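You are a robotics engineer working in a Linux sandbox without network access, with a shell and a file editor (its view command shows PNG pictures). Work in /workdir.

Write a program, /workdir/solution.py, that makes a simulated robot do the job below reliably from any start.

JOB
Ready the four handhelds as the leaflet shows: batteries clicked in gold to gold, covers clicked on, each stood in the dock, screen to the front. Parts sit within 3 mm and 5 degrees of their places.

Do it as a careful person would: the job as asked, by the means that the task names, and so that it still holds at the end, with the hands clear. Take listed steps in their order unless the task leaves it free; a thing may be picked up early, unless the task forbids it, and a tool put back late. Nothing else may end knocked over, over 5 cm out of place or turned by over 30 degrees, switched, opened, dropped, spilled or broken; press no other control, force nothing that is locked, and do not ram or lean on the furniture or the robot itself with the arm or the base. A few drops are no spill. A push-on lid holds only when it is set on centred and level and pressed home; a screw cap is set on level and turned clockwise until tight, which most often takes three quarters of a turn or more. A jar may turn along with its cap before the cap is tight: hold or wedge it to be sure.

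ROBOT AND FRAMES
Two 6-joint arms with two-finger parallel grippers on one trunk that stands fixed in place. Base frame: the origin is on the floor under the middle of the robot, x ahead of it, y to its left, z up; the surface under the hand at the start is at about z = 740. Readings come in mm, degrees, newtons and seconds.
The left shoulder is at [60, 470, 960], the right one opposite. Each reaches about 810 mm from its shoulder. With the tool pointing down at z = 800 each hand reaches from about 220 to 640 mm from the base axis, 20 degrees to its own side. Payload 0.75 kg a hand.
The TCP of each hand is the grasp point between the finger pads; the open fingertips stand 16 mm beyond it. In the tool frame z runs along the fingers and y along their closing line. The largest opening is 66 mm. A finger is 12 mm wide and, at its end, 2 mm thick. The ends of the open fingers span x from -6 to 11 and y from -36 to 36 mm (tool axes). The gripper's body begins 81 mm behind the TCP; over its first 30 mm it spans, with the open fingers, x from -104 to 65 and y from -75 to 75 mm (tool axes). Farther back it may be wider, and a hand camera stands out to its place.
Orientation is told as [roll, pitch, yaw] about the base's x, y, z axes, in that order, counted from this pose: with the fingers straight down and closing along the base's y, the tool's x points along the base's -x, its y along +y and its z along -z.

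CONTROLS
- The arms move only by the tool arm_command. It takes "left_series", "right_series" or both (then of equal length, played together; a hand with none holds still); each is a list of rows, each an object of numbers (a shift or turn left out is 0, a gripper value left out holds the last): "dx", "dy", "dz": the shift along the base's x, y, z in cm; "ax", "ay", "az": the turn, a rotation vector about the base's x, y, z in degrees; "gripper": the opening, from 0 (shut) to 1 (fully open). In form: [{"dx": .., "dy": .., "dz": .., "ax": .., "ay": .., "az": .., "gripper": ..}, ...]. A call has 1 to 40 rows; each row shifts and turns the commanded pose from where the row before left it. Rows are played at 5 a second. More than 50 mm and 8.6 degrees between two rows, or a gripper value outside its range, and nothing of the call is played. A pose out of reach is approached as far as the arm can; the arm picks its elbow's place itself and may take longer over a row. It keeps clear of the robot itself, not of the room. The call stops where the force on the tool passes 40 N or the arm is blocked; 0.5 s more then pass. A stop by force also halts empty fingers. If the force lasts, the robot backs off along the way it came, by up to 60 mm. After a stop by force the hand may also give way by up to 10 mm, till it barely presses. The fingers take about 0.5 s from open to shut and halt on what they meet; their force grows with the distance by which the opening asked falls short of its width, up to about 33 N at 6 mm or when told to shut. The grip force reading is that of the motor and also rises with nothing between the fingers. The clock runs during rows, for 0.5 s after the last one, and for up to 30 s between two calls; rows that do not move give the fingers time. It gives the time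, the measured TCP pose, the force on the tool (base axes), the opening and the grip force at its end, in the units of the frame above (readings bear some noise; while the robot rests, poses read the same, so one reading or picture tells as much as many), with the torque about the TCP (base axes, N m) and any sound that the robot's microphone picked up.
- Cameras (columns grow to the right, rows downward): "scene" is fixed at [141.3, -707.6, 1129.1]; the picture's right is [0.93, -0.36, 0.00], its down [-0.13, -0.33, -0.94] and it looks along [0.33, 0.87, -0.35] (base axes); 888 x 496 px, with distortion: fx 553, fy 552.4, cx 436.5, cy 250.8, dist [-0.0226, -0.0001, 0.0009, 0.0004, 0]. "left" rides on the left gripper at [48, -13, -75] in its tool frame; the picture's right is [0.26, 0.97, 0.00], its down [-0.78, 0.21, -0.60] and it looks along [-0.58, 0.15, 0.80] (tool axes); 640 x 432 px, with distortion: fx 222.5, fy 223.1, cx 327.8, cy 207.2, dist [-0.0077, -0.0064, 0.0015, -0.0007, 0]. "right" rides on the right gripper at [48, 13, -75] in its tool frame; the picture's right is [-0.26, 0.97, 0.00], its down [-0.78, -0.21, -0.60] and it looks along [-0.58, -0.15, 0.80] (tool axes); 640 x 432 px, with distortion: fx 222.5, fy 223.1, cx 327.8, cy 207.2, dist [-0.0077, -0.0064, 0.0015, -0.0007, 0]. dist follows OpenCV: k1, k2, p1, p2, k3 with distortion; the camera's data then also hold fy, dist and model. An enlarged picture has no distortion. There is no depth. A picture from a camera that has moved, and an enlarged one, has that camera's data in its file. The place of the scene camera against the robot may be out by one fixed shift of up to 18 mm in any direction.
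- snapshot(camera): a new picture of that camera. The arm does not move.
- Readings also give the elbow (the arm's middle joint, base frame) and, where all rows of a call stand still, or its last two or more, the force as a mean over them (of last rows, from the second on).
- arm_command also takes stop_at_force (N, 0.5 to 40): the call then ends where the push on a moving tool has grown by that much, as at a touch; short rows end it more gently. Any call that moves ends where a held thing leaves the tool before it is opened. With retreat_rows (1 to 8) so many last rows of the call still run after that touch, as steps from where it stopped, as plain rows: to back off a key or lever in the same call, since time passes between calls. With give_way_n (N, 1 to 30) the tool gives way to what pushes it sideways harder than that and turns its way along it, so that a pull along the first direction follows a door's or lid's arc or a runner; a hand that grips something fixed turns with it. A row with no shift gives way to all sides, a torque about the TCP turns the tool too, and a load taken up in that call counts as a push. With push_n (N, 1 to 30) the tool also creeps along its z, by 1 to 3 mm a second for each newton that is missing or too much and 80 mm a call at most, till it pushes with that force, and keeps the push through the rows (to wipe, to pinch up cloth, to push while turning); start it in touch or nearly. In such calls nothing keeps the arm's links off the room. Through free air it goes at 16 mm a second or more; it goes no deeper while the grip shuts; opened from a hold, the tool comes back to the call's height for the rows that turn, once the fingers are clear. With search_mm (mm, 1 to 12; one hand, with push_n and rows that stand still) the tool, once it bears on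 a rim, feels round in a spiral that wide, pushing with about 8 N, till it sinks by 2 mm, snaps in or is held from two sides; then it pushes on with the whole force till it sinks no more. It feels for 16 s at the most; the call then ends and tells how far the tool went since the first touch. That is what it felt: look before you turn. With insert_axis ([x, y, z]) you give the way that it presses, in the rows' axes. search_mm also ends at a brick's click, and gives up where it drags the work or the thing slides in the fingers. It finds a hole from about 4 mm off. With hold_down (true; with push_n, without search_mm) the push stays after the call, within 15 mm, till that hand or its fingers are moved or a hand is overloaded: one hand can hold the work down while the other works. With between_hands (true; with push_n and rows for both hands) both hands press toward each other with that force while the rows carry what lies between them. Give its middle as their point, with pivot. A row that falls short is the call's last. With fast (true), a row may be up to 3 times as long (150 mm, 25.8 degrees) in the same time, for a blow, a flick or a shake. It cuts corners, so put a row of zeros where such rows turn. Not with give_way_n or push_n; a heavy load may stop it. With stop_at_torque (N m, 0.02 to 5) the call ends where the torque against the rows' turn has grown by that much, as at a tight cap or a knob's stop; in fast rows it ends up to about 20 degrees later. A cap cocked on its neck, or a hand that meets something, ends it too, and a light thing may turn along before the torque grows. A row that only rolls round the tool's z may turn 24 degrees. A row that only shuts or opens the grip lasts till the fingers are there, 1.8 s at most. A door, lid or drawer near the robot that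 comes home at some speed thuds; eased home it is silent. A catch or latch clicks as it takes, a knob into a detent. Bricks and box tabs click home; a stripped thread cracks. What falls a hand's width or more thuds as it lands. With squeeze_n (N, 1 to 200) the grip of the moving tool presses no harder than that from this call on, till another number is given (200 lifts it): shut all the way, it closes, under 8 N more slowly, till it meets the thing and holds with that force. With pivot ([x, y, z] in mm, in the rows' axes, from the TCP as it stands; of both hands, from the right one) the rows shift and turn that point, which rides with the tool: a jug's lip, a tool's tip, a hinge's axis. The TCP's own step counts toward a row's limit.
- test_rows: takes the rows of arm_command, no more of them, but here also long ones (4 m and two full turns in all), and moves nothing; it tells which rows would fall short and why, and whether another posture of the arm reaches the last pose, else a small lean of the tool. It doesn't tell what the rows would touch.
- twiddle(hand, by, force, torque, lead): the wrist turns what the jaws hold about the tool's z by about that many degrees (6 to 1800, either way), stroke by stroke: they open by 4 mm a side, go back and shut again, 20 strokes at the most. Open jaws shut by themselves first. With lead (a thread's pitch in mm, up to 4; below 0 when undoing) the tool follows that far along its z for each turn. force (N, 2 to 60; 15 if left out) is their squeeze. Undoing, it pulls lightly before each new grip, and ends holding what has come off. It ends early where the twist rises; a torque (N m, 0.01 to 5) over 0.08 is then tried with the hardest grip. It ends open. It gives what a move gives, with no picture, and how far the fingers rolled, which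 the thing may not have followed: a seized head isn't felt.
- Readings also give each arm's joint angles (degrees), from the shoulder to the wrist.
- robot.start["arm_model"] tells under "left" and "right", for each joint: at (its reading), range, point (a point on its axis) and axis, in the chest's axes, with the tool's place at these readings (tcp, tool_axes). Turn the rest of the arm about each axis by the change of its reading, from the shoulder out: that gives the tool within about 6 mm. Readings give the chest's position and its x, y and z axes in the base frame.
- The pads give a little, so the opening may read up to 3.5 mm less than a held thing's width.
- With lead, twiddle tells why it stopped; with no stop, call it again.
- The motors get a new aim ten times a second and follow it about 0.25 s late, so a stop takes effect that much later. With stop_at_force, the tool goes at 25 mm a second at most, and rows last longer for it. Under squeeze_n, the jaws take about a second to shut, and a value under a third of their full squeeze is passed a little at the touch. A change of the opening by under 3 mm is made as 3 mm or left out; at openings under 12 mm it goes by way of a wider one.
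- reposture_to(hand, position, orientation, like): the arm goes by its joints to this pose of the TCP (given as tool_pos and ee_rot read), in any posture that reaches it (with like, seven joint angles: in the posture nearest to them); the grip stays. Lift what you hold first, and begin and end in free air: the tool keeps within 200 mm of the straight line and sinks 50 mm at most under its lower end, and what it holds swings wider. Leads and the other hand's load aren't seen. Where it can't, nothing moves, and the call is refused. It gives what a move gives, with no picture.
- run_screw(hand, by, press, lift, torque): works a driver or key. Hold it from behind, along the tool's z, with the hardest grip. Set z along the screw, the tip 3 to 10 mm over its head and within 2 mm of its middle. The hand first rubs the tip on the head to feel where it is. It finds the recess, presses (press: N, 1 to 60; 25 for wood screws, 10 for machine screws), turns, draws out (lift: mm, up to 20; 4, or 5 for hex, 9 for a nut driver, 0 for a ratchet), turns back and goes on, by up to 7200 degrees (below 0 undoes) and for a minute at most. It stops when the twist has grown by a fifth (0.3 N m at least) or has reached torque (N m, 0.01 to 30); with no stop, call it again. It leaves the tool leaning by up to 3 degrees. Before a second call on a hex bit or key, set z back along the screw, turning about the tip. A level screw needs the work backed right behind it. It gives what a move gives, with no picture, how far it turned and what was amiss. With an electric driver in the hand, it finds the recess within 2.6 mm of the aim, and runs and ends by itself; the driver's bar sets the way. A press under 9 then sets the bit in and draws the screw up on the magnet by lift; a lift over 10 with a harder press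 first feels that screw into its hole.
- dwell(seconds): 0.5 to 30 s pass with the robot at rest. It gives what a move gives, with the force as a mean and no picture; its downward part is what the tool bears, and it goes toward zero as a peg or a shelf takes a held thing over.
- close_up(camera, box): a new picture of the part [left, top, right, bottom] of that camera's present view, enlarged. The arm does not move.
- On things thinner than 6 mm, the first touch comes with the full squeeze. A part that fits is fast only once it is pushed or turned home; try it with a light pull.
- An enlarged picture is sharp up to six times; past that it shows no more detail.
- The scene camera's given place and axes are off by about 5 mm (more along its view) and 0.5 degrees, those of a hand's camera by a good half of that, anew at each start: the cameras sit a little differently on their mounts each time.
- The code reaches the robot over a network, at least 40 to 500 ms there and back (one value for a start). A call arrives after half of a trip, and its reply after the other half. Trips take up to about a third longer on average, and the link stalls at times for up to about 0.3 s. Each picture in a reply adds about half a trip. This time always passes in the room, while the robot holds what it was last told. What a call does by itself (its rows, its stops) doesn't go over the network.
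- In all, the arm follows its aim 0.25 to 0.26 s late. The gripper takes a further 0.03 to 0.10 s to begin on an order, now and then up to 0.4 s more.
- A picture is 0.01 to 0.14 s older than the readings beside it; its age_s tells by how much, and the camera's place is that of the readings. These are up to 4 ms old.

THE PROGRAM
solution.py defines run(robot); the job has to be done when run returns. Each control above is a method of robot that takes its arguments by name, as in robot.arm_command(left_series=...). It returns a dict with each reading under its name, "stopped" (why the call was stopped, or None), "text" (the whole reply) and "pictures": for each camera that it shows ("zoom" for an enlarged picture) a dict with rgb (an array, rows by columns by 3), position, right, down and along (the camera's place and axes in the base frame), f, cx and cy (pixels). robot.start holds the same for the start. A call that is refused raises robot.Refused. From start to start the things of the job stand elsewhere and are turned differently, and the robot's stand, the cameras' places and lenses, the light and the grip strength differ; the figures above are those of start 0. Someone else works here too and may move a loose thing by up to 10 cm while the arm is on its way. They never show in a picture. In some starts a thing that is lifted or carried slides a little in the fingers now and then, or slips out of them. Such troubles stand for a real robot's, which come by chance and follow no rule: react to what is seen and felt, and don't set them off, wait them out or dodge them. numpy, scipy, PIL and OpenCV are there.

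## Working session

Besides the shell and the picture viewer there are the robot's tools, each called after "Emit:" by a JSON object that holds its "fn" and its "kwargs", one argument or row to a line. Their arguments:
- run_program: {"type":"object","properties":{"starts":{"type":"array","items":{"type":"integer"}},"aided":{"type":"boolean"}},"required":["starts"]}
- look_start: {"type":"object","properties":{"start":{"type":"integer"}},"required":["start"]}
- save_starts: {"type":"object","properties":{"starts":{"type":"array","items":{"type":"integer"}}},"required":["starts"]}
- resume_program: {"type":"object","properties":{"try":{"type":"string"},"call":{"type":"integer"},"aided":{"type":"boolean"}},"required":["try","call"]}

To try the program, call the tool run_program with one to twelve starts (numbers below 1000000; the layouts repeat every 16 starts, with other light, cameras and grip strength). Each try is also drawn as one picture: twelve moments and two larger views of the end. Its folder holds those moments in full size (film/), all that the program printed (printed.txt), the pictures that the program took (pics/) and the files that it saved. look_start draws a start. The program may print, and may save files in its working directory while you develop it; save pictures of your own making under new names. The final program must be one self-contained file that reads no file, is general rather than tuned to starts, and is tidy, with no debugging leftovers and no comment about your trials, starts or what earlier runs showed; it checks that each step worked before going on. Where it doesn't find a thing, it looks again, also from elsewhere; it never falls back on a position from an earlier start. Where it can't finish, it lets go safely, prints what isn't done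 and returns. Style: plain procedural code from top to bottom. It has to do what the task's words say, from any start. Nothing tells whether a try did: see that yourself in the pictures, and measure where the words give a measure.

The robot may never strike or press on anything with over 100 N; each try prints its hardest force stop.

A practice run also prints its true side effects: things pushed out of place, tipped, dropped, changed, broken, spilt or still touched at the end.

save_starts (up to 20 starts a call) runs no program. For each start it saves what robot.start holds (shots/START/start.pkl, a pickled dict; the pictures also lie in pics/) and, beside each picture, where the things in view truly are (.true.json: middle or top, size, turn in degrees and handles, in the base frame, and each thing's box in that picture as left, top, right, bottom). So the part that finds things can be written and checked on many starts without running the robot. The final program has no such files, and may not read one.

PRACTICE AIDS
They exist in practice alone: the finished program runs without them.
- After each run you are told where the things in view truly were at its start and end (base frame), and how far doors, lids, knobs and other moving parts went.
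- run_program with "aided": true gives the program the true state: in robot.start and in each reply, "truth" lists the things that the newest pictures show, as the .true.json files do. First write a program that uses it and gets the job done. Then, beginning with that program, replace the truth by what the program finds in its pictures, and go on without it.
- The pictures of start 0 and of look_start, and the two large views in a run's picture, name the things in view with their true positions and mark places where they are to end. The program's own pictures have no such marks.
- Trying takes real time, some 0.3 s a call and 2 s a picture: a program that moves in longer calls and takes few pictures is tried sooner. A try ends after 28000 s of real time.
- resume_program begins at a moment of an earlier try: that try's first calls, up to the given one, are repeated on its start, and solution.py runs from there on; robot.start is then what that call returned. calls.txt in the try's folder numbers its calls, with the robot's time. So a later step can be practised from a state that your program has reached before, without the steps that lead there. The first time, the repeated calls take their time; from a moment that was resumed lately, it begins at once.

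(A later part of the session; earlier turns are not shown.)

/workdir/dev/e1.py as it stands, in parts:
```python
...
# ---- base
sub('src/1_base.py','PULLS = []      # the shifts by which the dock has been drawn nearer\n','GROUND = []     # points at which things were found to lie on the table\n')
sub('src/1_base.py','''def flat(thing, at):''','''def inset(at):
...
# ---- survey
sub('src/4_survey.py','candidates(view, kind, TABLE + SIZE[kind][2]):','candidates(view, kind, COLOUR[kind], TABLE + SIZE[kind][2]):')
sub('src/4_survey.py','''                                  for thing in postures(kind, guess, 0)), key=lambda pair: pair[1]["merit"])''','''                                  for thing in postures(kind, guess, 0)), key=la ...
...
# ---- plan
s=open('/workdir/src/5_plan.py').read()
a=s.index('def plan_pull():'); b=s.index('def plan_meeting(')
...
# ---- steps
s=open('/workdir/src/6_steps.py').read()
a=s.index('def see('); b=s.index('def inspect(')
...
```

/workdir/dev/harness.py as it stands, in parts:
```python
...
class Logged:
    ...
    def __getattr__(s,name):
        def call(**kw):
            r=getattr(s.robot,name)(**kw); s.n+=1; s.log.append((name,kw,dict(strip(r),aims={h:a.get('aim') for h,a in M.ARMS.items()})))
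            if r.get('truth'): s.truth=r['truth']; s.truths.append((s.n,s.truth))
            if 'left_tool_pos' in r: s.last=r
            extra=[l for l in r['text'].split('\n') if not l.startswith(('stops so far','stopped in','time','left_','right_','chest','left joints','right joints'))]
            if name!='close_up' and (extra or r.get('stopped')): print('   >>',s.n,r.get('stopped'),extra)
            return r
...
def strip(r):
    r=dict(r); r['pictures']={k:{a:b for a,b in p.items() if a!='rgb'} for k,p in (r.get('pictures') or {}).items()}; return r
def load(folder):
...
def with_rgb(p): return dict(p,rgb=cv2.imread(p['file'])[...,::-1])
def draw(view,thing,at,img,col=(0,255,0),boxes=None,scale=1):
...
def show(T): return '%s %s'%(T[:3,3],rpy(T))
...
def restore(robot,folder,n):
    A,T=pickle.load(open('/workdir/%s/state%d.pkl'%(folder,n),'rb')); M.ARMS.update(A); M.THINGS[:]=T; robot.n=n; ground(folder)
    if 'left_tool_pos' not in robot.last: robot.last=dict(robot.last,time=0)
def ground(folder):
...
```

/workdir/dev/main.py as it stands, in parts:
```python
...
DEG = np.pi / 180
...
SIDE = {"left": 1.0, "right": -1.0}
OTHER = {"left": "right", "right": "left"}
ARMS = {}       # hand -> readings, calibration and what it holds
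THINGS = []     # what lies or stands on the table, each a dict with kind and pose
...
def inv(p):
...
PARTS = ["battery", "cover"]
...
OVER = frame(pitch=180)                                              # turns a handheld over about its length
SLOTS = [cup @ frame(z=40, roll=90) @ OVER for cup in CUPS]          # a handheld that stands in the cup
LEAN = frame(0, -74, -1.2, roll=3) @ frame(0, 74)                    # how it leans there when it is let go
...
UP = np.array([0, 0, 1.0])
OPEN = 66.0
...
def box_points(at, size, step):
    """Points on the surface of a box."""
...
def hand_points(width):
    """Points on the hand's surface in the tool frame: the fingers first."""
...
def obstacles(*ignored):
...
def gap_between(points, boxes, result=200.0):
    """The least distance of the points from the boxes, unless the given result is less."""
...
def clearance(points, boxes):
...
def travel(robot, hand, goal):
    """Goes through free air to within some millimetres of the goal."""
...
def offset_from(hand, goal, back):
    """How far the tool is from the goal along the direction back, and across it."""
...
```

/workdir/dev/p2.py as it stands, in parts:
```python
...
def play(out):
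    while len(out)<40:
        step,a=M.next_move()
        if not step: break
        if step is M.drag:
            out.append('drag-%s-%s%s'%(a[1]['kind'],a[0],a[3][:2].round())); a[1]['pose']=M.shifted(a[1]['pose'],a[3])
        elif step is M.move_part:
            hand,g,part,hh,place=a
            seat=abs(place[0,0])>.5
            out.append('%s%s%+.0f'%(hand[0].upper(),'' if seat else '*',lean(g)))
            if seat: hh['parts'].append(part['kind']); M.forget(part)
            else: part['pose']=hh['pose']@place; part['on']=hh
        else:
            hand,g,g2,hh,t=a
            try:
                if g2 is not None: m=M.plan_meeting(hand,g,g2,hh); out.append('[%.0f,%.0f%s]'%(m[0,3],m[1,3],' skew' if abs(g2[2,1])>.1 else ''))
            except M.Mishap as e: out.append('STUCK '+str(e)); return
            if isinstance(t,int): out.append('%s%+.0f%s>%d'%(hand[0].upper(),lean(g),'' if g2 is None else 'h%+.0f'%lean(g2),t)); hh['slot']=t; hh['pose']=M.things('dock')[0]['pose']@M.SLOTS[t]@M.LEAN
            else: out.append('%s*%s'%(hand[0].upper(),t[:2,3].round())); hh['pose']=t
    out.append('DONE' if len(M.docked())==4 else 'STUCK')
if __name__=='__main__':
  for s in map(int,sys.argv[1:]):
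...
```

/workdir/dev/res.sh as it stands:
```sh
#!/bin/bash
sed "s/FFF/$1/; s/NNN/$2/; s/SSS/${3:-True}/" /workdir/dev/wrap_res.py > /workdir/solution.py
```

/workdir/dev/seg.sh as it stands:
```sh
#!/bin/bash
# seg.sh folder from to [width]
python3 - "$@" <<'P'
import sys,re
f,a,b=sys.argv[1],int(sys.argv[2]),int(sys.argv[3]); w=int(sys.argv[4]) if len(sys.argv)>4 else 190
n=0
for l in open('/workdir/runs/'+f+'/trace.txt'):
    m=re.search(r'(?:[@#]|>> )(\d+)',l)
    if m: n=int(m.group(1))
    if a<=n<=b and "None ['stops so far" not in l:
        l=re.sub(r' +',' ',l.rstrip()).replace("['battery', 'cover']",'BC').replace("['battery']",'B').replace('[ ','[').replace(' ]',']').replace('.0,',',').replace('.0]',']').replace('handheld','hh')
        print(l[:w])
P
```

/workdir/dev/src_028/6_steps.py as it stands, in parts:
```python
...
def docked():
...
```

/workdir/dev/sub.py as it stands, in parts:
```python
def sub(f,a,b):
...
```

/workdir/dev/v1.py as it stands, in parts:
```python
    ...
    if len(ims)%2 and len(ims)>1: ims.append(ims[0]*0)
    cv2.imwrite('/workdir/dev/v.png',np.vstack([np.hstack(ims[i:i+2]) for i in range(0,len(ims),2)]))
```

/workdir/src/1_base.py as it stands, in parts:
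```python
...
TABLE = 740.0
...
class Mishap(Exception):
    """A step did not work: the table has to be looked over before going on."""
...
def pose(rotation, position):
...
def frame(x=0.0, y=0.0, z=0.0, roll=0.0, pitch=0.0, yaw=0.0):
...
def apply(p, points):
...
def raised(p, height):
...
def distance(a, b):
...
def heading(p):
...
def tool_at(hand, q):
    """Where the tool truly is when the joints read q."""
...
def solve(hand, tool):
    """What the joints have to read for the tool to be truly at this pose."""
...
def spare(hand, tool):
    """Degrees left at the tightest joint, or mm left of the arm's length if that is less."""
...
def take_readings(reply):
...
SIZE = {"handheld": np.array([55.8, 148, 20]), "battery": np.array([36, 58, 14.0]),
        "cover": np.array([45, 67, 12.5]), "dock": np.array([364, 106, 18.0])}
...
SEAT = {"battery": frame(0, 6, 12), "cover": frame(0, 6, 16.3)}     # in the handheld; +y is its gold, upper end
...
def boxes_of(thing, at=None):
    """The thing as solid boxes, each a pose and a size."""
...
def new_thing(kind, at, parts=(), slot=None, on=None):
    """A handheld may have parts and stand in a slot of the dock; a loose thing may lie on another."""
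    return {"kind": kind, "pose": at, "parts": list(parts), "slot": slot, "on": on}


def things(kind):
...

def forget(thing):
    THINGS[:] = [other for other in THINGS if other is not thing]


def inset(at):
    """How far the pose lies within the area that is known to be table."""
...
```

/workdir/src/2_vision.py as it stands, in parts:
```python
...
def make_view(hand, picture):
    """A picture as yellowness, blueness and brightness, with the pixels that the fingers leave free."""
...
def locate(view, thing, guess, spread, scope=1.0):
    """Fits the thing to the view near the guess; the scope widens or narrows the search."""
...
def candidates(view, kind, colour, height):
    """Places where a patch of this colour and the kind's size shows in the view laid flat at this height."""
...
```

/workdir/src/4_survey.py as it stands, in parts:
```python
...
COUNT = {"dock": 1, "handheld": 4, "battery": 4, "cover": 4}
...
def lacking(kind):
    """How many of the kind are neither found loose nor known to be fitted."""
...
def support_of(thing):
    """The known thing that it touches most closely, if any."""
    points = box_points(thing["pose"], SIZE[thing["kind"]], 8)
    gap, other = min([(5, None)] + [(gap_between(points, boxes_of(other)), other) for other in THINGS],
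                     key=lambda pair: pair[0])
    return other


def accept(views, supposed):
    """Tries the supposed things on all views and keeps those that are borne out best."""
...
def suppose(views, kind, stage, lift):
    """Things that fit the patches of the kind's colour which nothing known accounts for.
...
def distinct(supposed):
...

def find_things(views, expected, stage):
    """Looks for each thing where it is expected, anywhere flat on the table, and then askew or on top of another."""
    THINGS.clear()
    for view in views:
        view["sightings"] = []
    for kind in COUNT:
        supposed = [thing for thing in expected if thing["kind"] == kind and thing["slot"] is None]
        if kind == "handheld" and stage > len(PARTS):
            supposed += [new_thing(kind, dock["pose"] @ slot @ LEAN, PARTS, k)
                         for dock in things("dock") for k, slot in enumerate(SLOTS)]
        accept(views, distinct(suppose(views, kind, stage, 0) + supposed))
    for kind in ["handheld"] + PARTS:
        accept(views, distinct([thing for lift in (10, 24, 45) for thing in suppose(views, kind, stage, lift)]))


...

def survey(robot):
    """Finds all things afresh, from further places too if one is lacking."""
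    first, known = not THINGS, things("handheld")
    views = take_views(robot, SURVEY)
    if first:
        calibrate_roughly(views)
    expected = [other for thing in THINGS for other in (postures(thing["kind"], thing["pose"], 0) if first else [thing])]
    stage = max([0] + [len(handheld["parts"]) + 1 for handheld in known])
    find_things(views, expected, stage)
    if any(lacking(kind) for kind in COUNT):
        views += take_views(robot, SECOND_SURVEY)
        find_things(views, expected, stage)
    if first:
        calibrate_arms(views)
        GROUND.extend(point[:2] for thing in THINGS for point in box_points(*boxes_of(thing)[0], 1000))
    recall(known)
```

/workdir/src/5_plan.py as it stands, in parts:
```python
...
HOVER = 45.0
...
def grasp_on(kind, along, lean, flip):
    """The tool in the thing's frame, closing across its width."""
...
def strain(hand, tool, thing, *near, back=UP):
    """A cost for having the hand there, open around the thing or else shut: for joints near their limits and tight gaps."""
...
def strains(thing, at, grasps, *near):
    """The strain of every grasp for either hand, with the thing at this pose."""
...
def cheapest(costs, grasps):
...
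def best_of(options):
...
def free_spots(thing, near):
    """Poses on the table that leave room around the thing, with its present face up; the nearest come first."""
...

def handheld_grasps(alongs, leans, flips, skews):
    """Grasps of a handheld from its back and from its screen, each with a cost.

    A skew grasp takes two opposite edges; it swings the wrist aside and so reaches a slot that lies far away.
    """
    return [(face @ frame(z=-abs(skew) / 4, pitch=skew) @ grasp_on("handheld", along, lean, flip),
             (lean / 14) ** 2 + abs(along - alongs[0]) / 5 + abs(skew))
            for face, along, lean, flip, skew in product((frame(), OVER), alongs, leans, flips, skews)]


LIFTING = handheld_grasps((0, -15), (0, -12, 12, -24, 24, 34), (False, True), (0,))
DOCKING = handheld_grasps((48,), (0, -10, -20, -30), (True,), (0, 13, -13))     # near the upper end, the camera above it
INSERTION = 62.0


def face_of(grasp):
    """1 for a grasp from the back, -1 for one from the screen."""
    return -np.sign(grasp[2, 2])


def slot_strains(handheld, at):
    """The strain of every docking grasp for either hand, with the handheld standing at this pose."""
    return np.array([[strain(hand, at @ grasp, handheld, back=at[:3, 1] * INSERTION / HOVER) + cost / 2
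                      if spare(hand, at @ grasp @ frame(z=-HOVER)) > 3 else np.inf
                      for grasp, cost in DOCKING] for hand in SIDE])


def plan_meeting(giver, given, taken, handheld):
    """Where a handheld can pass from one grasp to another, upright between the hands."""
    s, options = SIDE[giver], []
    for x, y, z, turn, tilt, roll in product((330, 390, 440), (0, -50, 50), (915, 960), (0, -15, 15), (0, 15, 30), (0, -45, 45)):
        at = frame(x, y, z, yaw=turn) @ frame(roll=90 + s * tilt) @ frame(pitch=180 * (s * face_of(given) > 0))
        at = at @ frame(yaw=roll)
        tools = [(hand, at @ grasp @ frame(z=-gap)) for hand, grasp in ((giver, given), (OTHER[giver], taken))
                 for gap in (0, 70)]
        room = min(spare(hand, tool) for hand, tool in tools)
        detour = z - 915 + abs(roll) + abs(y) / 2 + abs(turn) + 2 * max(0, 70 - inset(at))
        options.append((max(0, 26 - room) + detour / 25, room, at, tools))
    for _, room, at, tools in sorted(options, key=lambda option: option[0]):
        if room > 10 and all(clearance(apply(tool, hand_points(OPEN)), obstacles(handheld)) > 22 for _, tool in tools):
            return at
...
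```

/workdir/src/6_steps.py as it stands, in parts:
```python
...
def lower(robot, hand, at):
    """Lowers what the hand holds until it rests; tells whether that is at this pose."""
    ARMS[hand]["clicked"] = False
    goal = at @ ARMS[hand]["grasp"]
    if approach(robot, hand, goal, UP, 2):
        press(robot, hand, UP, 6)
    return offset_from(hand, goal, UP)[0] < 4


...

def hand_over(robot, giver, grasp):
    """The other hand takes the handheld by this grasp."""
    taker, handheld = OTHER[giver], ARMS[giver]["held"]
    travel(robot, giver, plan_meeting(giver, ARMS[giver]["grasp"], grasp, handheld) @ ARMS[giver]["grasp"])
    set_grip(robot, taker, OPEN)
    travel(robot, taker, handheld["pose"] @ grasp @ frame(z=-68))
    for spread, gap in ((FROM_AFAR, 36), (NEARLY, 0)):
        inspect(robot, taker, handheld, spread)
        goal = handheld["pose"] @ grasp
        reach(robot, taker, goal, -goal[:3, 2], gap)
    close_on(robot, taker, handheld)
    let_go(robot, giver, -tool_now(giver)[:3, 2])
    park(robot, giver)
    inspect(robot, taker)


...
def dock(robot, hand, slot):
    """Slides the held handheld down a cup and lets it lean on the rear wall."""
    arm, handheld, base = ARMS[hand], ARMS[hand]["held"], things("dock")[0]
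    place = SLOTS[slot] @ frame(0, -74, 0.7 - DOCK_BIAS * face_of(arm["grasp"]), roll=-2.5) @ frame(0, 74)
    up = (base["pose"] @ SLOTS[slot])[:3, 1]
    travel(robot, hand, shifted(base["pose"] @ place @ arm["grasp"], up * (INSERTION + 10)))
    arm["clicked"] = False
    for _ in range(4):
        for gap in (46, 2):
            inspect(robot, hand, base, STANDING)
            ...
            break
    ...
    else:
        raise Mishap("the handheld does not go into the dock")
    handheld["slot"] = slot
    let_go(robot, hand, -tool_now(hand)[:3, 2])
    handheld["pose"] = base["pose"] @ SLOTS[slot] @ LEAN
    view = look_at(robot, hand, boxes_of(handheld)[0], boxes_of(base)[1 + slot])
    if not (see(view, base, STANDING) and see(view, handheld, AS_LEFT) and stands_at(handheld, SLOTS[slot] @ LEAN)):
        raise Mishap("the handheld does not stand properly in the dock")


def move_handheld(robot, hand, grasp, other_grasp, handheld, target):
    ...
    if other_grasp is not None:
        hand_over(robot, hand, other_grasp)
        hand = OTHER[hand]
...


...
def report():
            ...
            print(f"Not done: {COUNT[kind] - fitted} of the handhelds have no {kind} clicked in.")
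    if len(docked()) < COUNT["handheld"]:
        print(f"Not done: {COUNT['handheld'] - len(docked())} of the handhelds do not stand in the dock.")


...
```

```bash
cd /workdir && cat > dev/e2.py <<'P'
from sub import sub
s=open('/workdir/src/5_plan.py').read()
a=s.index('def handheld_grasps(')
s=s[:a]+'''def handheld_grasps(alongs, leans, flips, skews):
    """Grasps of a handheld from its back and from its screen, each with a cost."""
    return [(face @ frame(z=-abs(skew) / 4, pitch=skew) @ grasp_on("handheld", along, lean, flip),
             (lean / 14) ** 2 + abs(along - alongs[0]) / 5)
            for face, along, lean, flip, skew in product((frame(), OVER), alongs, leans, flips, skews)]


def face_of(grasp):
    """1 for a grasp from the back, -1 for one from the screen."""
    return -np.sign(grasp[2, 2])


def is_skew(grasp):
    """A skew grasp takes two opposite edges. It reaches a far slot, but holds the handheld only while that is upright."""
    return abs(grasp[2, 1]) > 0.1


LIFTING = handheld_grasps((0, -15), (0, -12, 12, -24, 24, 34), (False, True), (0,))
DOCKING = handheld_grasps((48,), (0, -10, -20, -30), (True,), (0, 13, -13))     # near the upper end, camera above it
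NOT_SKEW = np.array([np.inf if is_skew(grasp) else 0 for grasp, _ in DOCKING])
INSERTION = 62.0

# Where the left hand may give a handheld to the right one: x, y, z, turn, tilt and roll.
MEETINGS = list(product((330, 390, 440), (0, -50, 50), (915, 960), (0, -15, 15), (0, 15, 30), (0, -45, 45)))
SKEW_MEETINGS = list(product((330, 290), (0, 50, 100), (960, 1000), (-55, -70), (15, 0), (0,)))


def slot_pose(slot):
    return things("dock")[0]["pose"] @ SLOTS[slot]


def slot_strains(handheld, slot):
    """The strain of every docking grasp for either hand in the slot; skew ones count only where no other will do."""
    at = slot_pose(slot)
    costs = np.array([[strain(hand, at @ grasp, handheld, back=at[:3, 1] * INSERTION / HOVER) + cost / 2
                       if spare(hand, at @ grasp @ frame(z=-HOVER)) > 3 else np.inf
                       for grasp, cost in DOCKING] for hand in SIDE])
    return costs + NOT_SKEW if np.isfinite(costs + NOT_SKEW).any() else costs


def stays_upright(hand, grasp, start, end):
    way = np.linspace(solve(hand, start @ grasp), solve(hand, end @ grasp), 6)
    return all((tool_at(hand, q) @ inv(grasp))[2, 1] > np.cos(36 * DEG) for q in way)


def plan_meeting(giver, given, taken, handheld, slot):
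    """Where a handheld can pass from one grasp to another on its way to the slot, upright between the hands."""
    s, taker, options = SIDE[giver], OTHER[giver], []
    for x, y, z, turn, tilt, roll in SKEW_MEETINGS if is_skew(taken) else MEETINGS:
        at = frame(x, s * y, z, yaw=s * turn) @ frame(roll=90 + s * tilt) @ frame(pitch=180 * (s * face_of(given) > 0))
        at = at @ frame(yaw=roll)
        tools = [(hand, at @ grasp @ frame(z=-gap)) for hand, grasp in ((giver, given), (taker, taken)) for gap in (0, 70)]
        room = min(spare(hand, tool) for hand, tool in tools)
        detour = z - 915 + abs(roll) + abs(y) / 2 + abs(turn) + 2 * max(0, 70 - inset(at))
        options.append((max(0, 26 - room) + detour / 25, room, at, tools))
    for _, room, at, tools in sorted(options, key=lambda option: option[0]):
        if (room > 10 and all(clearance(apply(tool, hand_points(OPEN)), obstacles(handheld)) > 22 for _, tool in tools)
                and (not is_skew(taken) or stays_upright(taker, taken, at, raised(slot_pose(slot), INSERTION)))):
            return at
    return None


def ways_to_dock(handheld, at, puts):
    """From this pose to each slot: the cost, the hand and grasp that pick up and, if another, the grasp that docks."""
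    direct, lifts, ways = strains(handheld, at, DOCKING, handheld["on"]), strains(handheld, at, LIFTING, handheld["on"]), []
    underside = np.array([0 if face_of(grasp) * at[2, 2] < 0 else np.inf for grasp, _ in DOCKING])
    for slot, put in puts.items():
        ways.append((*cheapest(direct + put + NOT_SKEW, DOCKING), None, handheld, slot))
        for hand, lift, take in zip(SIDE, lifts, put[::-1] + underside):
            cost, move = lift.min() + take.min() + 5, (hand, LIFTING[lift.argmin()][0], DOCKING[take.argmin()][0], handheld, slot)
            if np.isfinite(cost) and not (is_skew(move[2]) and plan_meeting(*move) is None):
                ways.append((cost, *move))
    return ways


def undocked():
    return [handheld for handheld in things("handheld") if handheld["parts"] == PARTS and handheld["slot"] is None]


def plan_for_slots(puts):
    """The best move toward one of these slots: straight there, or to a spot in the middle if that is hard."""
    ways = [way for handheld in undocked() for way in ways_to_dock(handheld, handheld["pose"], puts)]
    if min(way[0] for way in ways) > 30:
        middle = min((frame(x) for x in range(330, 500, 20)), key=lambda at: max(0, 70 - inset(at)))[:3, 3]
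        for handheld in undocked():
            lifts = strains(handheld, handheld["pose"], LIFTING, handheld["on"])
            for spot in islice(free_spots(handheld, pose(handheld["pose"][:3, :3], middle)), 0, 600, 7):
                cost, hand, grasp = cheapest(lifts + strains(handheld, spot, LIFTING), LIFTING)
                if cost < 30:
                    cost += min(way[0] for way in ways_to_dock(handheld, spot, puts)) + 15
                    ways.append((cost, hand, grasp, None, handheld, spot))
    return best_of((way[0], way[1:]) for way in ways)


def plan_handheld():
    """The next move of a handheld: hand, grasp, the other hand's grasp, handheld, and a slot or a spot on the way.

    Far slots come first, while there are still handhelds to choose from.
    """
    taken = [handheld["slot"] for handheld in docked()]
    puts = {slot: slot_strains(undocked()[0], slot) for slot in range(len(SLOTS)) if slot not in taken}
    far = {slot: put for slot, put in puts.items() if np.isinf(put + NOT_SKEW).all()}
    return far and plan_for_slots(far) or plan_for_slots(puts)


'''
open('/workdir/src/5_plan.py','w').write(s)
sub('src/6_steps.py','''def hand_over(robot, giver, grasp):
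    """The other hand takes the handheld by this grasp."""
    taker, handheld = OTHER[giver], ARMS[giver]["held"]
    travel(robot, giver, plan_meeting(giver, ARMS[giver]["grasp"], grasp, handheld) @ ARMS[giver]["grasp"])
''','''def hand_over(robot, giver, grasp, slot):
    """The other hand takes the handheld by this grasp."""
    taker, handheld = OTHER[giver], ARMS[giver]["held"]
    meeting = plan_meeting(giver, ARMS[giver]["grasp"], grasp, handheld, slot)
    if meeting is None:
        raise Mishap("the hands cannot meet")
    travel(robot, giver, meeting @ ARMS[giver]["grasp"])
''')
sub('src/6_steps.py','hand_over(robot, hand, other_grasp)','hand_over(robot, hand, other_grasp, target)')
sub('src/6_steps.py','''    up = (base["pose"] @ SLOTS[slot])[:3, 1]''','''    up = slot_pose(slot)[:3, 1]''')
sub('src/6_steps.py','''    handheld["pose"] = base["pose"] @ SLOTS[slot] @ LEAN''','''    handheld["pose"] = slot_pose(slot) @ LEAN''')
sub('src/6_steps.py','''    return offset_from(hand, goal, UP)[0] < 4''','''    return offset_from(hand, goal, UP)[0] < 8''')
sub('dev/p2.py','m=M.plan_meeting(hand,g,g2,hh)','m=M.plan_meeting(hand,g,g2,hh,t)')
P
cd dev && python3 e2.py && python3 build.py && (python3 p2.py 12 4 > p2a.txt 2>&1 &  python3 p2.py 13 2 0 > p2b.txt 2>&1; wait); cat p2a.txt p2b.txt; ./res.sh 032_start12 538; grep -h "left the tool" ../runs/0{28,32,27}_*/trace.txt | grep -c ">>"
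```

```text
1617 lines
12 L-0 L-0 L+10 L-28 R-0 R*-0 L+30 R*-10 L+30 drag-cover-right[-120.    0.] R*-0 L+30 [290,0 skew] L-0h+10>3 [390,0] R+12h+0>1 L*[395.   0.] [440,0] R+12h+0>0 L*[395.  25.] [440,0] R+24h+10>2 DONE 27s
4 L-0 L-0 L+10 L*+20 R+10 R-0 R-10 R*+10 L-0 R*+10 L-0 [330,0] L-0h+0>3 [330,0] R-0h+0>0 [330,0] L-0h+10>2 L*[320. -25.] [330,0] R-0h+0>1 DONE 19s
13 L-0 L+10 L*-0 R+10 L*+10 R+10 R-0 R-0 R+20 R*+20 L-0 [290,0 skew] R-0h+10>1 [390,0] L-0h+0>3 [390,0] R-0h+10>0 [390,0] L+12h+10>2 DONE 11s
2 L-0 L-0 L-0 L*-0 R-0 R-0 R-10 R*-0 L-0 R*+10 L-0 [330,0] R-0h+0>1 [390,0] R-12h+0>2 [330,0] L-0h+10>3 L*[320.  25.] [330,0] R+12h+0>0 DONE 19s
0 L-0 L-0 L+10 L+30 R+10 R*-0 L+10 R*-0 L+10 R*+20 L+10 L-20>2 L-10>3 L*[345. 125.] L-20>1 R*[ 370. -100.] R-20>0 DONE 31s
6
```

```bash
cd /workdir && for f in runs/0{25,27,28,32,34}_*; do grep -B4 ">>.*left the tool" $f/trace.txt 2>/dev/null | sed 's/  */ /g' | cut -c1-130 | grep -v "^ see\|^ approach" | sed "s|^|${f:5} |"; done | head -40
```

```text
027_start2  >> 91 stopped in row 8 (left hand): the held thing left the tool; the commanded pose is now the measured one ['stopped in row 8 (
027_start2 --
027_start2  >> 358 None ['stops so far: 1, the hardest at 40 N']
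027_start2  >> 359 None ['stops so far: 1, the hardest at 40 N']
027_start2  >> 361 stopped in row 2 (right hand): the held thing left the tool; the commanded pose is now the measured one ['stops so far: 1,
027_start2 Looking the table over again: the right hand was stopped: stopped in row 2 (right hand): the held thing left the tool; the command
027_start2 withdraw @361 t=469
027_start2  >> 362 stopped in row 1 (right hand): the held thing left the tool; the commanded pose is now the measured one ['stops so far: 1,
028_start11 hand_over @873 t=1191 left [ 0. 48.9 -13.2] [ -0. -20. 90.]
028_start11  >> 874 stopped in row 3 (left hand): the held thing left the tool; the commanded pose is now the measured one []
028_start3  >> 53 stopped in row 15 (left hand): the held thing left the tool; the commanded pose is now the measured one []
032_start9  >> 52 stopped in row 9 (left hand): the held thing left the tool; the commanded pose is now the measured one []
```

Emit:
{"fn": "resume_program", "kwargs": {
  "try": "runs/032_start12",
  "call": 538,
  "aided": true
}}

```text
start 12: the program ran to its end; ended at 1312 s after 420 calls; force stops 0; side effects: none; picture: runs/036_start12/film.png
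truly, at the start (base frame, mm): charging dock middle [643.0, 102.0, 771.0], turned -102.0 degrees; handheld middle [432.0, 270.0, 750.0], turned -80.0 degrees; handheld middle [450.0, 170.0, 750.0], turned -80.0 degrees; handheld middle [428.0, 69.0, 750.0], turned -90.0 degrees; handheld middle [411.0, -49.0, 750.0], turned -114.0 degrees; battery middle [460.0, 608.0, 747.0], turned 71.0 degrees; battery cover middle [419.0, -161.0, 746.0], turned -94.0 degrees; battery middle [360.0, 589.0, 747.0], turned 50.0 degrees; battery cover middle [428.0, -270.0, 746.0], turned -110.0 degrees; battery middle [675.0, 344.0, 747.0], turned -107.0 degrees; battery cover middle [643.0, -180.0, 746.0], turned 38.0 degrees; battery middle [558.0, 417.0, 747.0], turned 23.0 degrees; battery cover middle [622.0, -276.0, 746.0], turned -66.0 degrees
truly, at the end (base frame, mm): charging dock middle [643.0, 102.0, 771.0], turned -102.0 degrees; handheld middle [649.0, 56.0, 838.0], turned 78.0 degrees; handheld middle [631.0, -31.0, 838.0], turned 78.0 degrees; handheld middle [667.0, 142.0, 838.0], turned 78.0 degrees; handheld middle [686.0, 228.0, 838.0], turned 78.0 degrees; battery cover middle [666.0, 52.0, 840.0], turned -102.0 degrees; battery cover middle [648.0, -34.0, 840.0], turned 78.0 degrees; battery cover middle [684.0, 138.0, 840.0], turned 78.0 degrees; battery cover middle [703.0, 225.0, 840.0], turned 78.0 degrees
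docked 3 calls 958 mishaps []
```

```bash
cd /workdir && dev/seg.sh 036_start12 560 615 170 | grep -v approach; echo ...; tail -22 runs/036_start12/trace.txt | sed 's/  */ /g' | cut -c1-170
```

```text
 see #563 hh BC 283/0.83 moved [-2.3 1.3 -2.9] [-1.9 -0.4 0.9] at [290.3 -1. 960.6] [72.1 -0.4 124.7] true [284, 2, 961] yaw 125.0 tilt 73
 see #570 hh BC 285/0.83 moved [0.2 -0.2 0.2] [-0. 0.1 0.1] at [290.1 -1.1 960.3] [72.2 -0.5 124.8] true [283, 1, 961] yaw 125.0 tilt 73
 see #582 hh BC 273/0.84 moved [0.5 -0.3 0.8] [-0.4 0.7 0.1] at [291.4 -1.3 956.9] [72.1 -0.3 125.1] true [284, 1, 957] yaw 125.0 tilt 73
dock @582 t=756 right
 see #585 hh BC 272/0.84 moved [0.3 -0.5 0.6] [-0.2 -0.4 -0.] at [649.3 -40.8 906.6] [99.8 -0.1 76.8] true [642, -33, 906] yaw 77.0 tilt 101
 see #585 dock [] 219/0.80 moved [3.2 0.2 1.2] [0.8 0.3 -0.3] at [653.5 93.2 750.2] [0.8 0.3 -102.9] true [643, 102, 771] yaw -102.0 tilt 0
 see #590 hh BC 270/0.84 moved [0. 0. 0.] [-0.1 -0.1 0.] at [643. -42. 880.7] [99. 0.6 77.] true [636, -34, 880] yaw 78.0 tilt 100
 see #590 dock [] 200/0.82 moved [-0.1 -0.3 0.] [0.1 -0.1 0.1] at [653.2 93.3 750.3] [0.8 0.3 -102.8] true [643, 102, 771] yaw -102.0 tilt 0
 press @606 6 [1.4 -0.4 -0.9] F [0.4 -1. 7.3] False
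 see #608 hh BC 213/0.84 moved [-0.3 -0.2 -1.4] [2.4 1. -0.6] at [634.3 -37.9 838.8] [99.9 -0.6 78.3] true [627, -30, 839] yaw 79.0 tilt 101
 see #608 dock [] 154/0.84 moved [-0. -0.5 -0.4] [0. 0.1 0.] at [652.7 93.5 749.9] [0.9 0.3 -102.8] true [643, 102, 771] yaw -102.0 tilt 0
 stands True [0.3 0. 1.7] [1.3 1.1 0.1]
 see #613 dock [] 143/0.80 moved [-0.2 0.3 -0.9] [0.2 -0.3 -0.] at [653. 93.6 749.] [1.1 0. -102.9] true [643, 102, 771] yaw -102.0 tilt 0
 see #613 hh BC 254/0.94 moved [1.1 -0.3 2.] [0.5 1.3 -0.4] at [638.6 -38.1 837.3] [104.7 -0.2 78.6] true [631, -31, 838] yaw 78.0 tilt 105
 stands True [0.5 -0.2 2.2] [0.8 1.4 -0.1]
move_hh @613 t=788 right [0. -5.2 11.1] [180. -12. 90.] [0. 45. -11.] [-0. 0. 90.] hh[418.9 -52.6 750.8]
pick @613 t=788 right hh[418.9 -52.6 750.8] [0. -5.2 11.1] [180. -12. 90.]
...
 see #883 dock [] 188/0.79 moved [-0.9 1.9 0.4] [-0.2 -0.2 0.2] at [658.1 98.4 749.4] [ 1.7 -0.3 -102.1] true [643.0, 102.0, 771.0] yaw -102.0 tilt 0
 approach @889 46 True [ 1.2 1. 0.2 -0.1 -0.2 0.2] F [-2.4 2.4 -0.2]
 see #891 handheld ['battery', 'cover'] 260/0.82 moved [ 0.1 0. -0.1] [0.1 0.1 0. ] at [665.9 53.3 884.9] [97.8 0.4 78.2] true [655.0, 57.0, 883.0] yaw 78.0 tilt 100
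 see #891 dock [] 168/0.78 moved [ 0.4 -0.5 0.3] [-0.1 0.3 -0.1] at [657.5 98.2 749.7] [ 1.6 0. -102.2] true [643.0, 102.0, 771.0] yaw -102.0 tilt 0
 approach @899 2 True [-0.7 -0.4 -1.4 0. 0.1 -0. ] F [ 1.1 -0.4 1.2]
 press @904 6 [ 0.3 -0.1 0.1] F [ 1.8 -2.8 6.7] False
 see #906 handheld ['battery', 'cover'] 202/0.81 moved [-0.1 -0.2 -1.5] [ 2.1 0.1 -0. ] at [656.2 53.5 839.7] [98.6 -0.2 77.9] true [645.0, 57.0, 839.0] yaw 78.0 tilt 101
 see #906 dock [] 138/0.86 moved [-0.2 -1.4 -0.1] [0. 0. 0.] at [656.2 98.6 749.5] [ 1.6 0. -102.2] true [643.0, 102.0, 771.0] yaw -102.0 tilt 0
 stands True [-0.1 0.4 1.2] [0.8 0.1 0.1]
 see #911 dock [] 138/0.80 moved [ 1. -0. -0.8] [ 0.2 -0. -0.2] at [655.9 97.7 748.8] [ 1.8 0. -102.4] true [643.0, 102.0, 771.0] yaw -102.0 tilt 0
 see #911 handheld ['battery', 'cover'] 244/0.88 moved [-1. -0.4 1.4] [-0.1 0. 0. ] at [660.1 51.7 838. ] [103.3 -0.1 77.8] true [649.0, 56.0, 838.0] yaw 78.0 tilt 105
 stands True [0. 0.4 1.8] [0.1 0.3 0. ]
withdraw @911 t=1205
survey @912 t=1212
found in 139s [0, 0, 0, 0]
 dock [] None False [654.8 95.5 749. ] [ 0. 0. -102.5] true [643.0, 102.0, 771.0] yaw -102.0 tilt 0
 handheld ['battery', 'cover'] 3 False [644.6 -36.1 836.9] [104.4 0.2 75.4] true [631.0, -31.0, 838.0] yaw 78.0 tilt 105
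 handheld ['battery', 'cover'] 0 False [698.3 223.7 836.9] [104.5 -0.8 80.6] true [686.0, 228.0, 838.0] yaw 78.0 tilt 105
 handheld ['battery', 'cover'] 1 False [680.5 136.7 839. ] [104.9 0.2 77.5] true [667.0, 142.0, 838.0] yaw 78.0 tilt 105
 handheld ['battery', 'cover'] None True [724.6 44.1 773.6] [-25.3 0.7 -95.7] 
withdraw @957 t=1277
Not done: 1 of the handhelds do not stand in the dock.
```

```bash
cd /workdir/dev && cat > s2.py <<'P'
"""survey replay: views(folder, state_call) gives the views of the survey that follows that withdraw state"""
from harness import *
def views_after(folder,n,base=0):
    log=load(folder); A,T=pickle.load(open(folder+'/state%d.pkl'%n,'rb')); M.ARMS.clear(); M.ARMS.update(A); M.THINGS[:]=T
    ground(folder[len('/workdir/'):]); out=[]; last=None
    for i,(name,kw,r) in enumerate(log):
        if 'left_tool_pos' in r: last=r
        if i+base>n and name=='close_up':
            if kw['box']!=M.SURVEY_BOX:
                if out: break
                continue
            M.take_readings(last); p=with_rgb(r['pictures']['zoom']); v=M.make_view(kw['camera'],p); v['rgb']=p['rgb']; v['call']=i+base; out.append(v)
    return out
def sheet(views,things,name='/workdir/dev/v.png',cols=3,w=640):
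    ims=[]
    for v in views:
        img=np.ascontiguousarray(v['rgb'][...,::-1])
        for t,col in things: draw(v,t,t['pose'],img,col,[b for o in M.THINGS if M.distance(o['pose'],t['pose'])>8 for b in M.boxes_of(o)])
        cv2.putText(img,str(v['call']),(5,20),0,.7,(255,255,255),2); ims.append(cv2.resize(img,(w,int(w*img.shape[0]/img.shape[1]))))
    while len(ims)%cols: ims.append(ims[0]*0)
    cv2.imwrite(name,np.vstack([np.hstack(ims[i:i+cols]) for i in range(0,len(ims),cols)]))
if __name__=='__main__':
    V=views_after('/workdir/runs/036_start12',911,538); print(len(V))
    D=M.things('dock')[0]; old=M.things('handheld'); D['pose']=M.frame(654.8,95.5,749,yaw=-102.5)
    for known in (False,True):
        M.THINGS[:]=[D]
        hs=[M.new_thing('handheld',D['pose']@s@M.LEAN,M.PARTS,k) for k,s in enumerate(M.SLOTS)]
        if known: M.THINGS+=hs
        for h in hs:
            print(h['slot'],' '.join('%3d/%.2f'%(f['count'],f['share']) for f in [M.locate(v,h,h['pose'],M.AS_LEFT) for v in V]))
    sheet([V[k] for k in (1,2,4,5,12,13)],[(h,(0,255,0)) for h in hs])
P
python3 s2.py
```

```text
14
0   0/0.00 139/0.86   0/0.00   0/0.00  82/0.66 123/0.84   0/0.00   0/0.00   0/0.00   0/0.00   0/0.00   0/0.00   0/0.00   0/0.00
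1   0/0.00   0/0.00  24/0.71   0/0.00  36/0.78  54/0.90   0/0.00   0/0.00   0/0.00   0/0.00   0/0.00   0/0.00   0/0.00   0/0.00
2   0/0.00   0/0.00   0/0.00  59/0.69  92/0.51 133/0.49   0/0.00   0/0.00   0/0.00   0/0.00   0/0.00  42/0.84  43/0.83   0/0.00
3   0/0.00   0/0.00   0/0.00   0/0.00   0/0.00  25/0.76   0/0.00   0/0.00   0/0.00   0/0.00  26/1.00 156/0.75 219/0.75   0/0.00
0   0/0.00 139/0.86   0/0.00   0/0.00  82/0.66 123/0.84   0/0.00   0/0.00   0/0.00   0/0.00   0/0.00   0/0.00   0/0.00   0/0.00
1   0/0.00   0/0.00  24/0.71   0/0.00  36/0.78  54/0.90   0/0.00   0/0.00   0/0.00   0/0.00   0/0.00   0/0.00   0/0.00   0/0.00
2   0/0.00   0/0.00   0/0.00  59/0.69  92/0.51 133/0.49   0/0.00   0/0.00   0/0.00   0/0.00   0/0.00  42/0.84  43/0.83   0/0.00
3   0/0.00   0/0.00   0/0.00   0/0.00   0/0.00  25/0.76   0/0.00   0/0.00   0/0.00   0/0.00  26/1.00 156/0.75 219/0.75   0/0.00
```

View /workdir/dev/v.png

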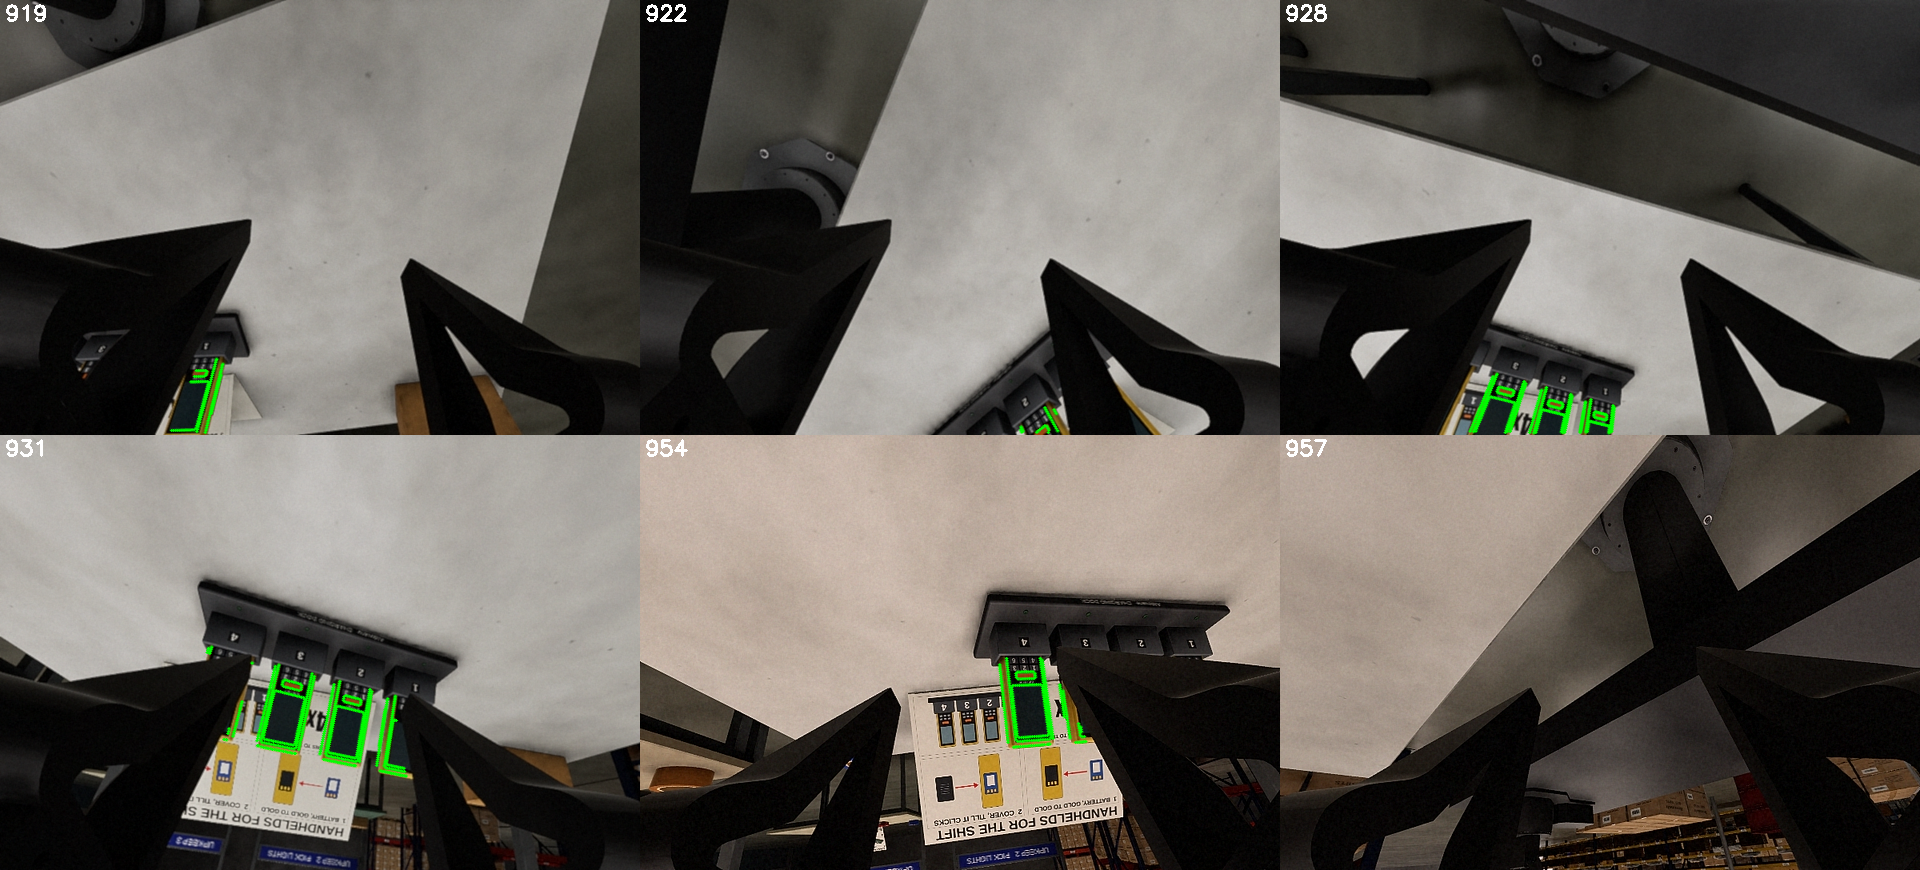

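```bash
cd /workdir && cat > dev/e3.py <<'P'
from sub import sub
s=open('/workdir/src/4_survey.py').read()
a=s.index('def find_things('); b=s.index('def survey(')
s=s[:a]+'''def refill(handhelds):
    """Takes handhelds that were stood in a slot, and are seen nowhere now, to be still there."""
    for before in handhelds:
        if lacking("handheld") and before["slot"] not in [None] + [handheld["slot"] for handheld in docked()]:
            THINGS.append(before)


def find_things(views, expected, stage):
    """Looks for each thing where it is expected, anywhere flat on the table, and then askew or on top of another."""
    THINGS.clear()
    for view in views:
        view["sightings"] = []
    for kind in COUNT:
        if kind == "handheld" and stage > len(PARTS) and things("dock"):
            accept(views, [new_thing(kind, slot_pose(slot) @ LEAN, PARTS, slot) for slot in range(len(SLOTS))])
        accept(views, distinct(suppose(views, kind, stage, 0)
                               + [thing for thing in expected if thing["kind"] == kind and thing["slot"] is None]))
    refill([thing for thing in expected if not thing["on"]])
    for kind in ["handheld"] + PARTS:
        accept(views, distinct([thing for lift in (10, 24, 45) for thing in suppose(views, kind, stage, lift)]))


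def recall(known):
    """Adds what pictures do not tell: a part that was not heard to click is loose, and a slot once filled stays so."""
    for before, handheld in product(known, things("handheld")):
        if distance(before["pose"], handheld["pose"]) < 15 and len(handheld["parts"]) > len(before["parts"]):
            kind = handheld["parts"].pop()
            THINGS.append(new_thing(kind, handheld["pose"] @ SEAT[kind], on=handheld))
    refill(known)


'''+s[b:]
open('/workdir/src/4_survey.py','w').write(s)
sub('src/4_survey.py','''    """The known thing that it touches most closely, if any."""
    points = box_points(thing["pose"], SIZE[thing["kind"]], 8)
    gap, other = min([(5, None)] + [(gap_between(points, boxes_of(other)), other) for other in THINGS],
                     key=lambda pair: pair[0])
    return other
''','''    """The known thing that it touches most closely, if any, and if it can lie so without sinking into something."""
    points = box_points(thing["pose"], SIZE[thing["kind"]], 8)
    gap, other = min([(5, None)] + [(gap_between(points, boxes_of(other)), other) for other in THINGS],
                     key=lambda pair: pair[0])
    return None if points[:, 2].min() < TABLE - 6 or thing["kind"] == "handheld" and gap < -6 else other
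''')
sub('src/5_plan.py','''def slot_pose(slot):
    return things("dock")[0]["pose"] @ SLOTS[slot]


''','')
sub('src/1_base.py','''def forget(thing):''','''def slot_pose(slot):
    return things("dock")[0]["pose"] @ SLOTS[slot]


def forget(thing):''')
sub('src/1_base.py','''    """A handheld may have parts and stand in a slot of the dock; a loose thing may lie on another."""''','''    """A handheld may have parts and stand in a slot of the dock; a thing that is not seated may be on another."""''')
sub('src/6_steps.py','''    handheld["slot"] = slot
''','''    handheld.update(slot=slot, on=base)
''')
sub('src/6_steps.py','''        raise Mishap("the handheld does not stand properly in the dock")
''','''        raise Mishap("the handheld does not stand properly in the dock")
    handheld["on"] = None
''')
sub('src/6_steps.py','''    if len(docked()) < COUNT["handheld"]:
        print(f"Not done: {COUNT['handheld'] - len(docked())} of the handhelds do not stand in the dock.")''','''    standing = sum(not handheld["on"] for handheld in docked())
    if standing < COUNT["handheld"]:
        print(f"Not done: {COUNT['handheld'] - standing} of the handhelds do not stand in the dock.")''')
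P
cd dev && python3 e3.py && python3 build.py && cat > s3.py <<'P'
from s2 import *
for a in sys.argv[1:]:
    folder,n,*base=a.split(':'); V=views_after('/workdir/runs/'+folder,int(n),int(base[0]) if base else 0)
    known=M.things('handheld'); expected=list(M.THINGS); stage=max([0]+[len(h['parts'])+1 for h in known])
    if os.environ.get('BLIND'): expected=[t for t in expected if t['kind']=='dock' or t['slot'] is not None]
    t0=time.process_time(); M.find_things(V,expected,stage); M.recall(known); print(a,len(V),'%.0fs'%(time.process_time()-t0),[M.lacking(k) for k in M.COUNT])
    for t in M.THINGS: print('   ',t['kind'],len(t['parts']),t['slot'],bool(t['on']),show(t['pose']))
P
(python3 s3.py 036_start12:911:538 032_start12:708 > p2a.txt 2>&1 & BLIND=1 python3 s3.py 034_start12:825:538 > p2b.txt 2>&1; wait); cat p2a.txt p2b.txt
```

```text
1624 lines
036_start12:911:538 14 37s [0, 0, 0, 0]
    dock 0 None False [654.8  95.5 749. ] [   0.     0.  -102.5]
    handheld 2 3 False [644.6 -36.1 836.9] [104.4   0.2  75.4]
    handheld 2 0 False [698.3 223.7 836.9] [104.5  -0.8  80.6]
    handheld 2 1 False [680.5 136.7 839. ] [104.9   0.2  77.5]
    handheld 2 2 False [660.1  51.7 838. ] [103.3  -0.1  77.8]
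032_start12:708 14 167s [0, 2, 2, 0]
    dock 0 None False [652.2  98.7 749. ] [   0.     0.  -102.3]
    handheld 2 0 False [691.8 226.1 835.8] [104.5   0.8  74.8]
    handheld 2 None False [436.1  65.6 750. ] [  0.    0.  -91.8]
    cover 0 None True [439.3  86.6 783.5] [  0.2 -10.   88.3]
    cover 0 None True [428.3  70.4 790.6] [10.2  2.6 87.2]
034_start12:825:538 14 182s [0, 1, 1, 0]
    dock 0 None False [692.6  91.5 749. ] [  0.   0. -89.]
    handheld 2 0 False [704.2 227.9 838. ] [104.9   0.9  89.5]
    handheld 2 None False [435.9  65.8 750. ] [  0.    0.  -91.8]
    handheld 2 None False [417.6 -56.7 762.5] [180.    0.   61.6]
    cover 0 None True [434.8  72.5 783.5] [ 7.1  3.5 86.6]
```

```bash
cd /workdir/dev && cat > s4.py <<'P'
from s2 import *
V=views_after('/workdir/runs/034_start12',825,538)
truth=[M.frame(464.7,-175.1,762.5,roll=180,yaw=69.1),M.frame(417.6,-56.7,762.5,roll=180,yaw=61.6)]
M.THINGS[:]=[]
for v in V:
    c=M.candidates(v,'handheld','mixed',760)
    out=[]
    for T in truth:
        h=M.new_thing('handheld',T,M.PARTS); f=M.locate(v,h,T,M.AS_FOUND)
        near=[(round(M.distance(x,T)),round((M.heading(x)-M.heading(T)+90)%180-90)) for x in c if M.distance(x,T)<60]
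        out.append('%3d/%.2f %s'%(f['count'],f['share'],near))
    print(v['call'],len(c),*out,sep='  |  ')
sheet([V[k] for k in (9,10,11,12,13,5)],[(M.new_thing('handheld',T,M.PARTS),(0,255,0)) for T in truth[:0]])
P
python3 s4.py
```

```text
888  |  8  |    0/0.00 []  |    0/0.00 []
891  |  8  |    0/0.00 []  |    0/0.00 []
894  |  8  |    0/0.00 []  |   55/0.85 []
897  |  8  |    0/0.00 []  |    0/0.00 []
900  |  8  |   47/0.73 []  |   62/0.74 []
903  |  8  |  147/0.71 [(33, -29)]  |  114/0.77 []
906  |  8  |   82/0.62 []  |  179/0.64 []
911  |  8  |   11/0.55 []  |    0/0.00 []
914  |  8  |   16/0.70 []  |    0/0.00 []
917  |  8  |  192/0.53 []  |  189/0.61 [(14, -2)]
920  |  8  |  171/0.68 [(16, 31)]  |  167/0.71 [(23, 38)]
923  |  8  |  261/0.76 [(51, 1)]  |  193/0.71 [(26, 18)]
926  |  8  |  236/0.82 []  |  113/0.69 []
929  |  8  |    0/0.00 []  |   45/0.75 []
```

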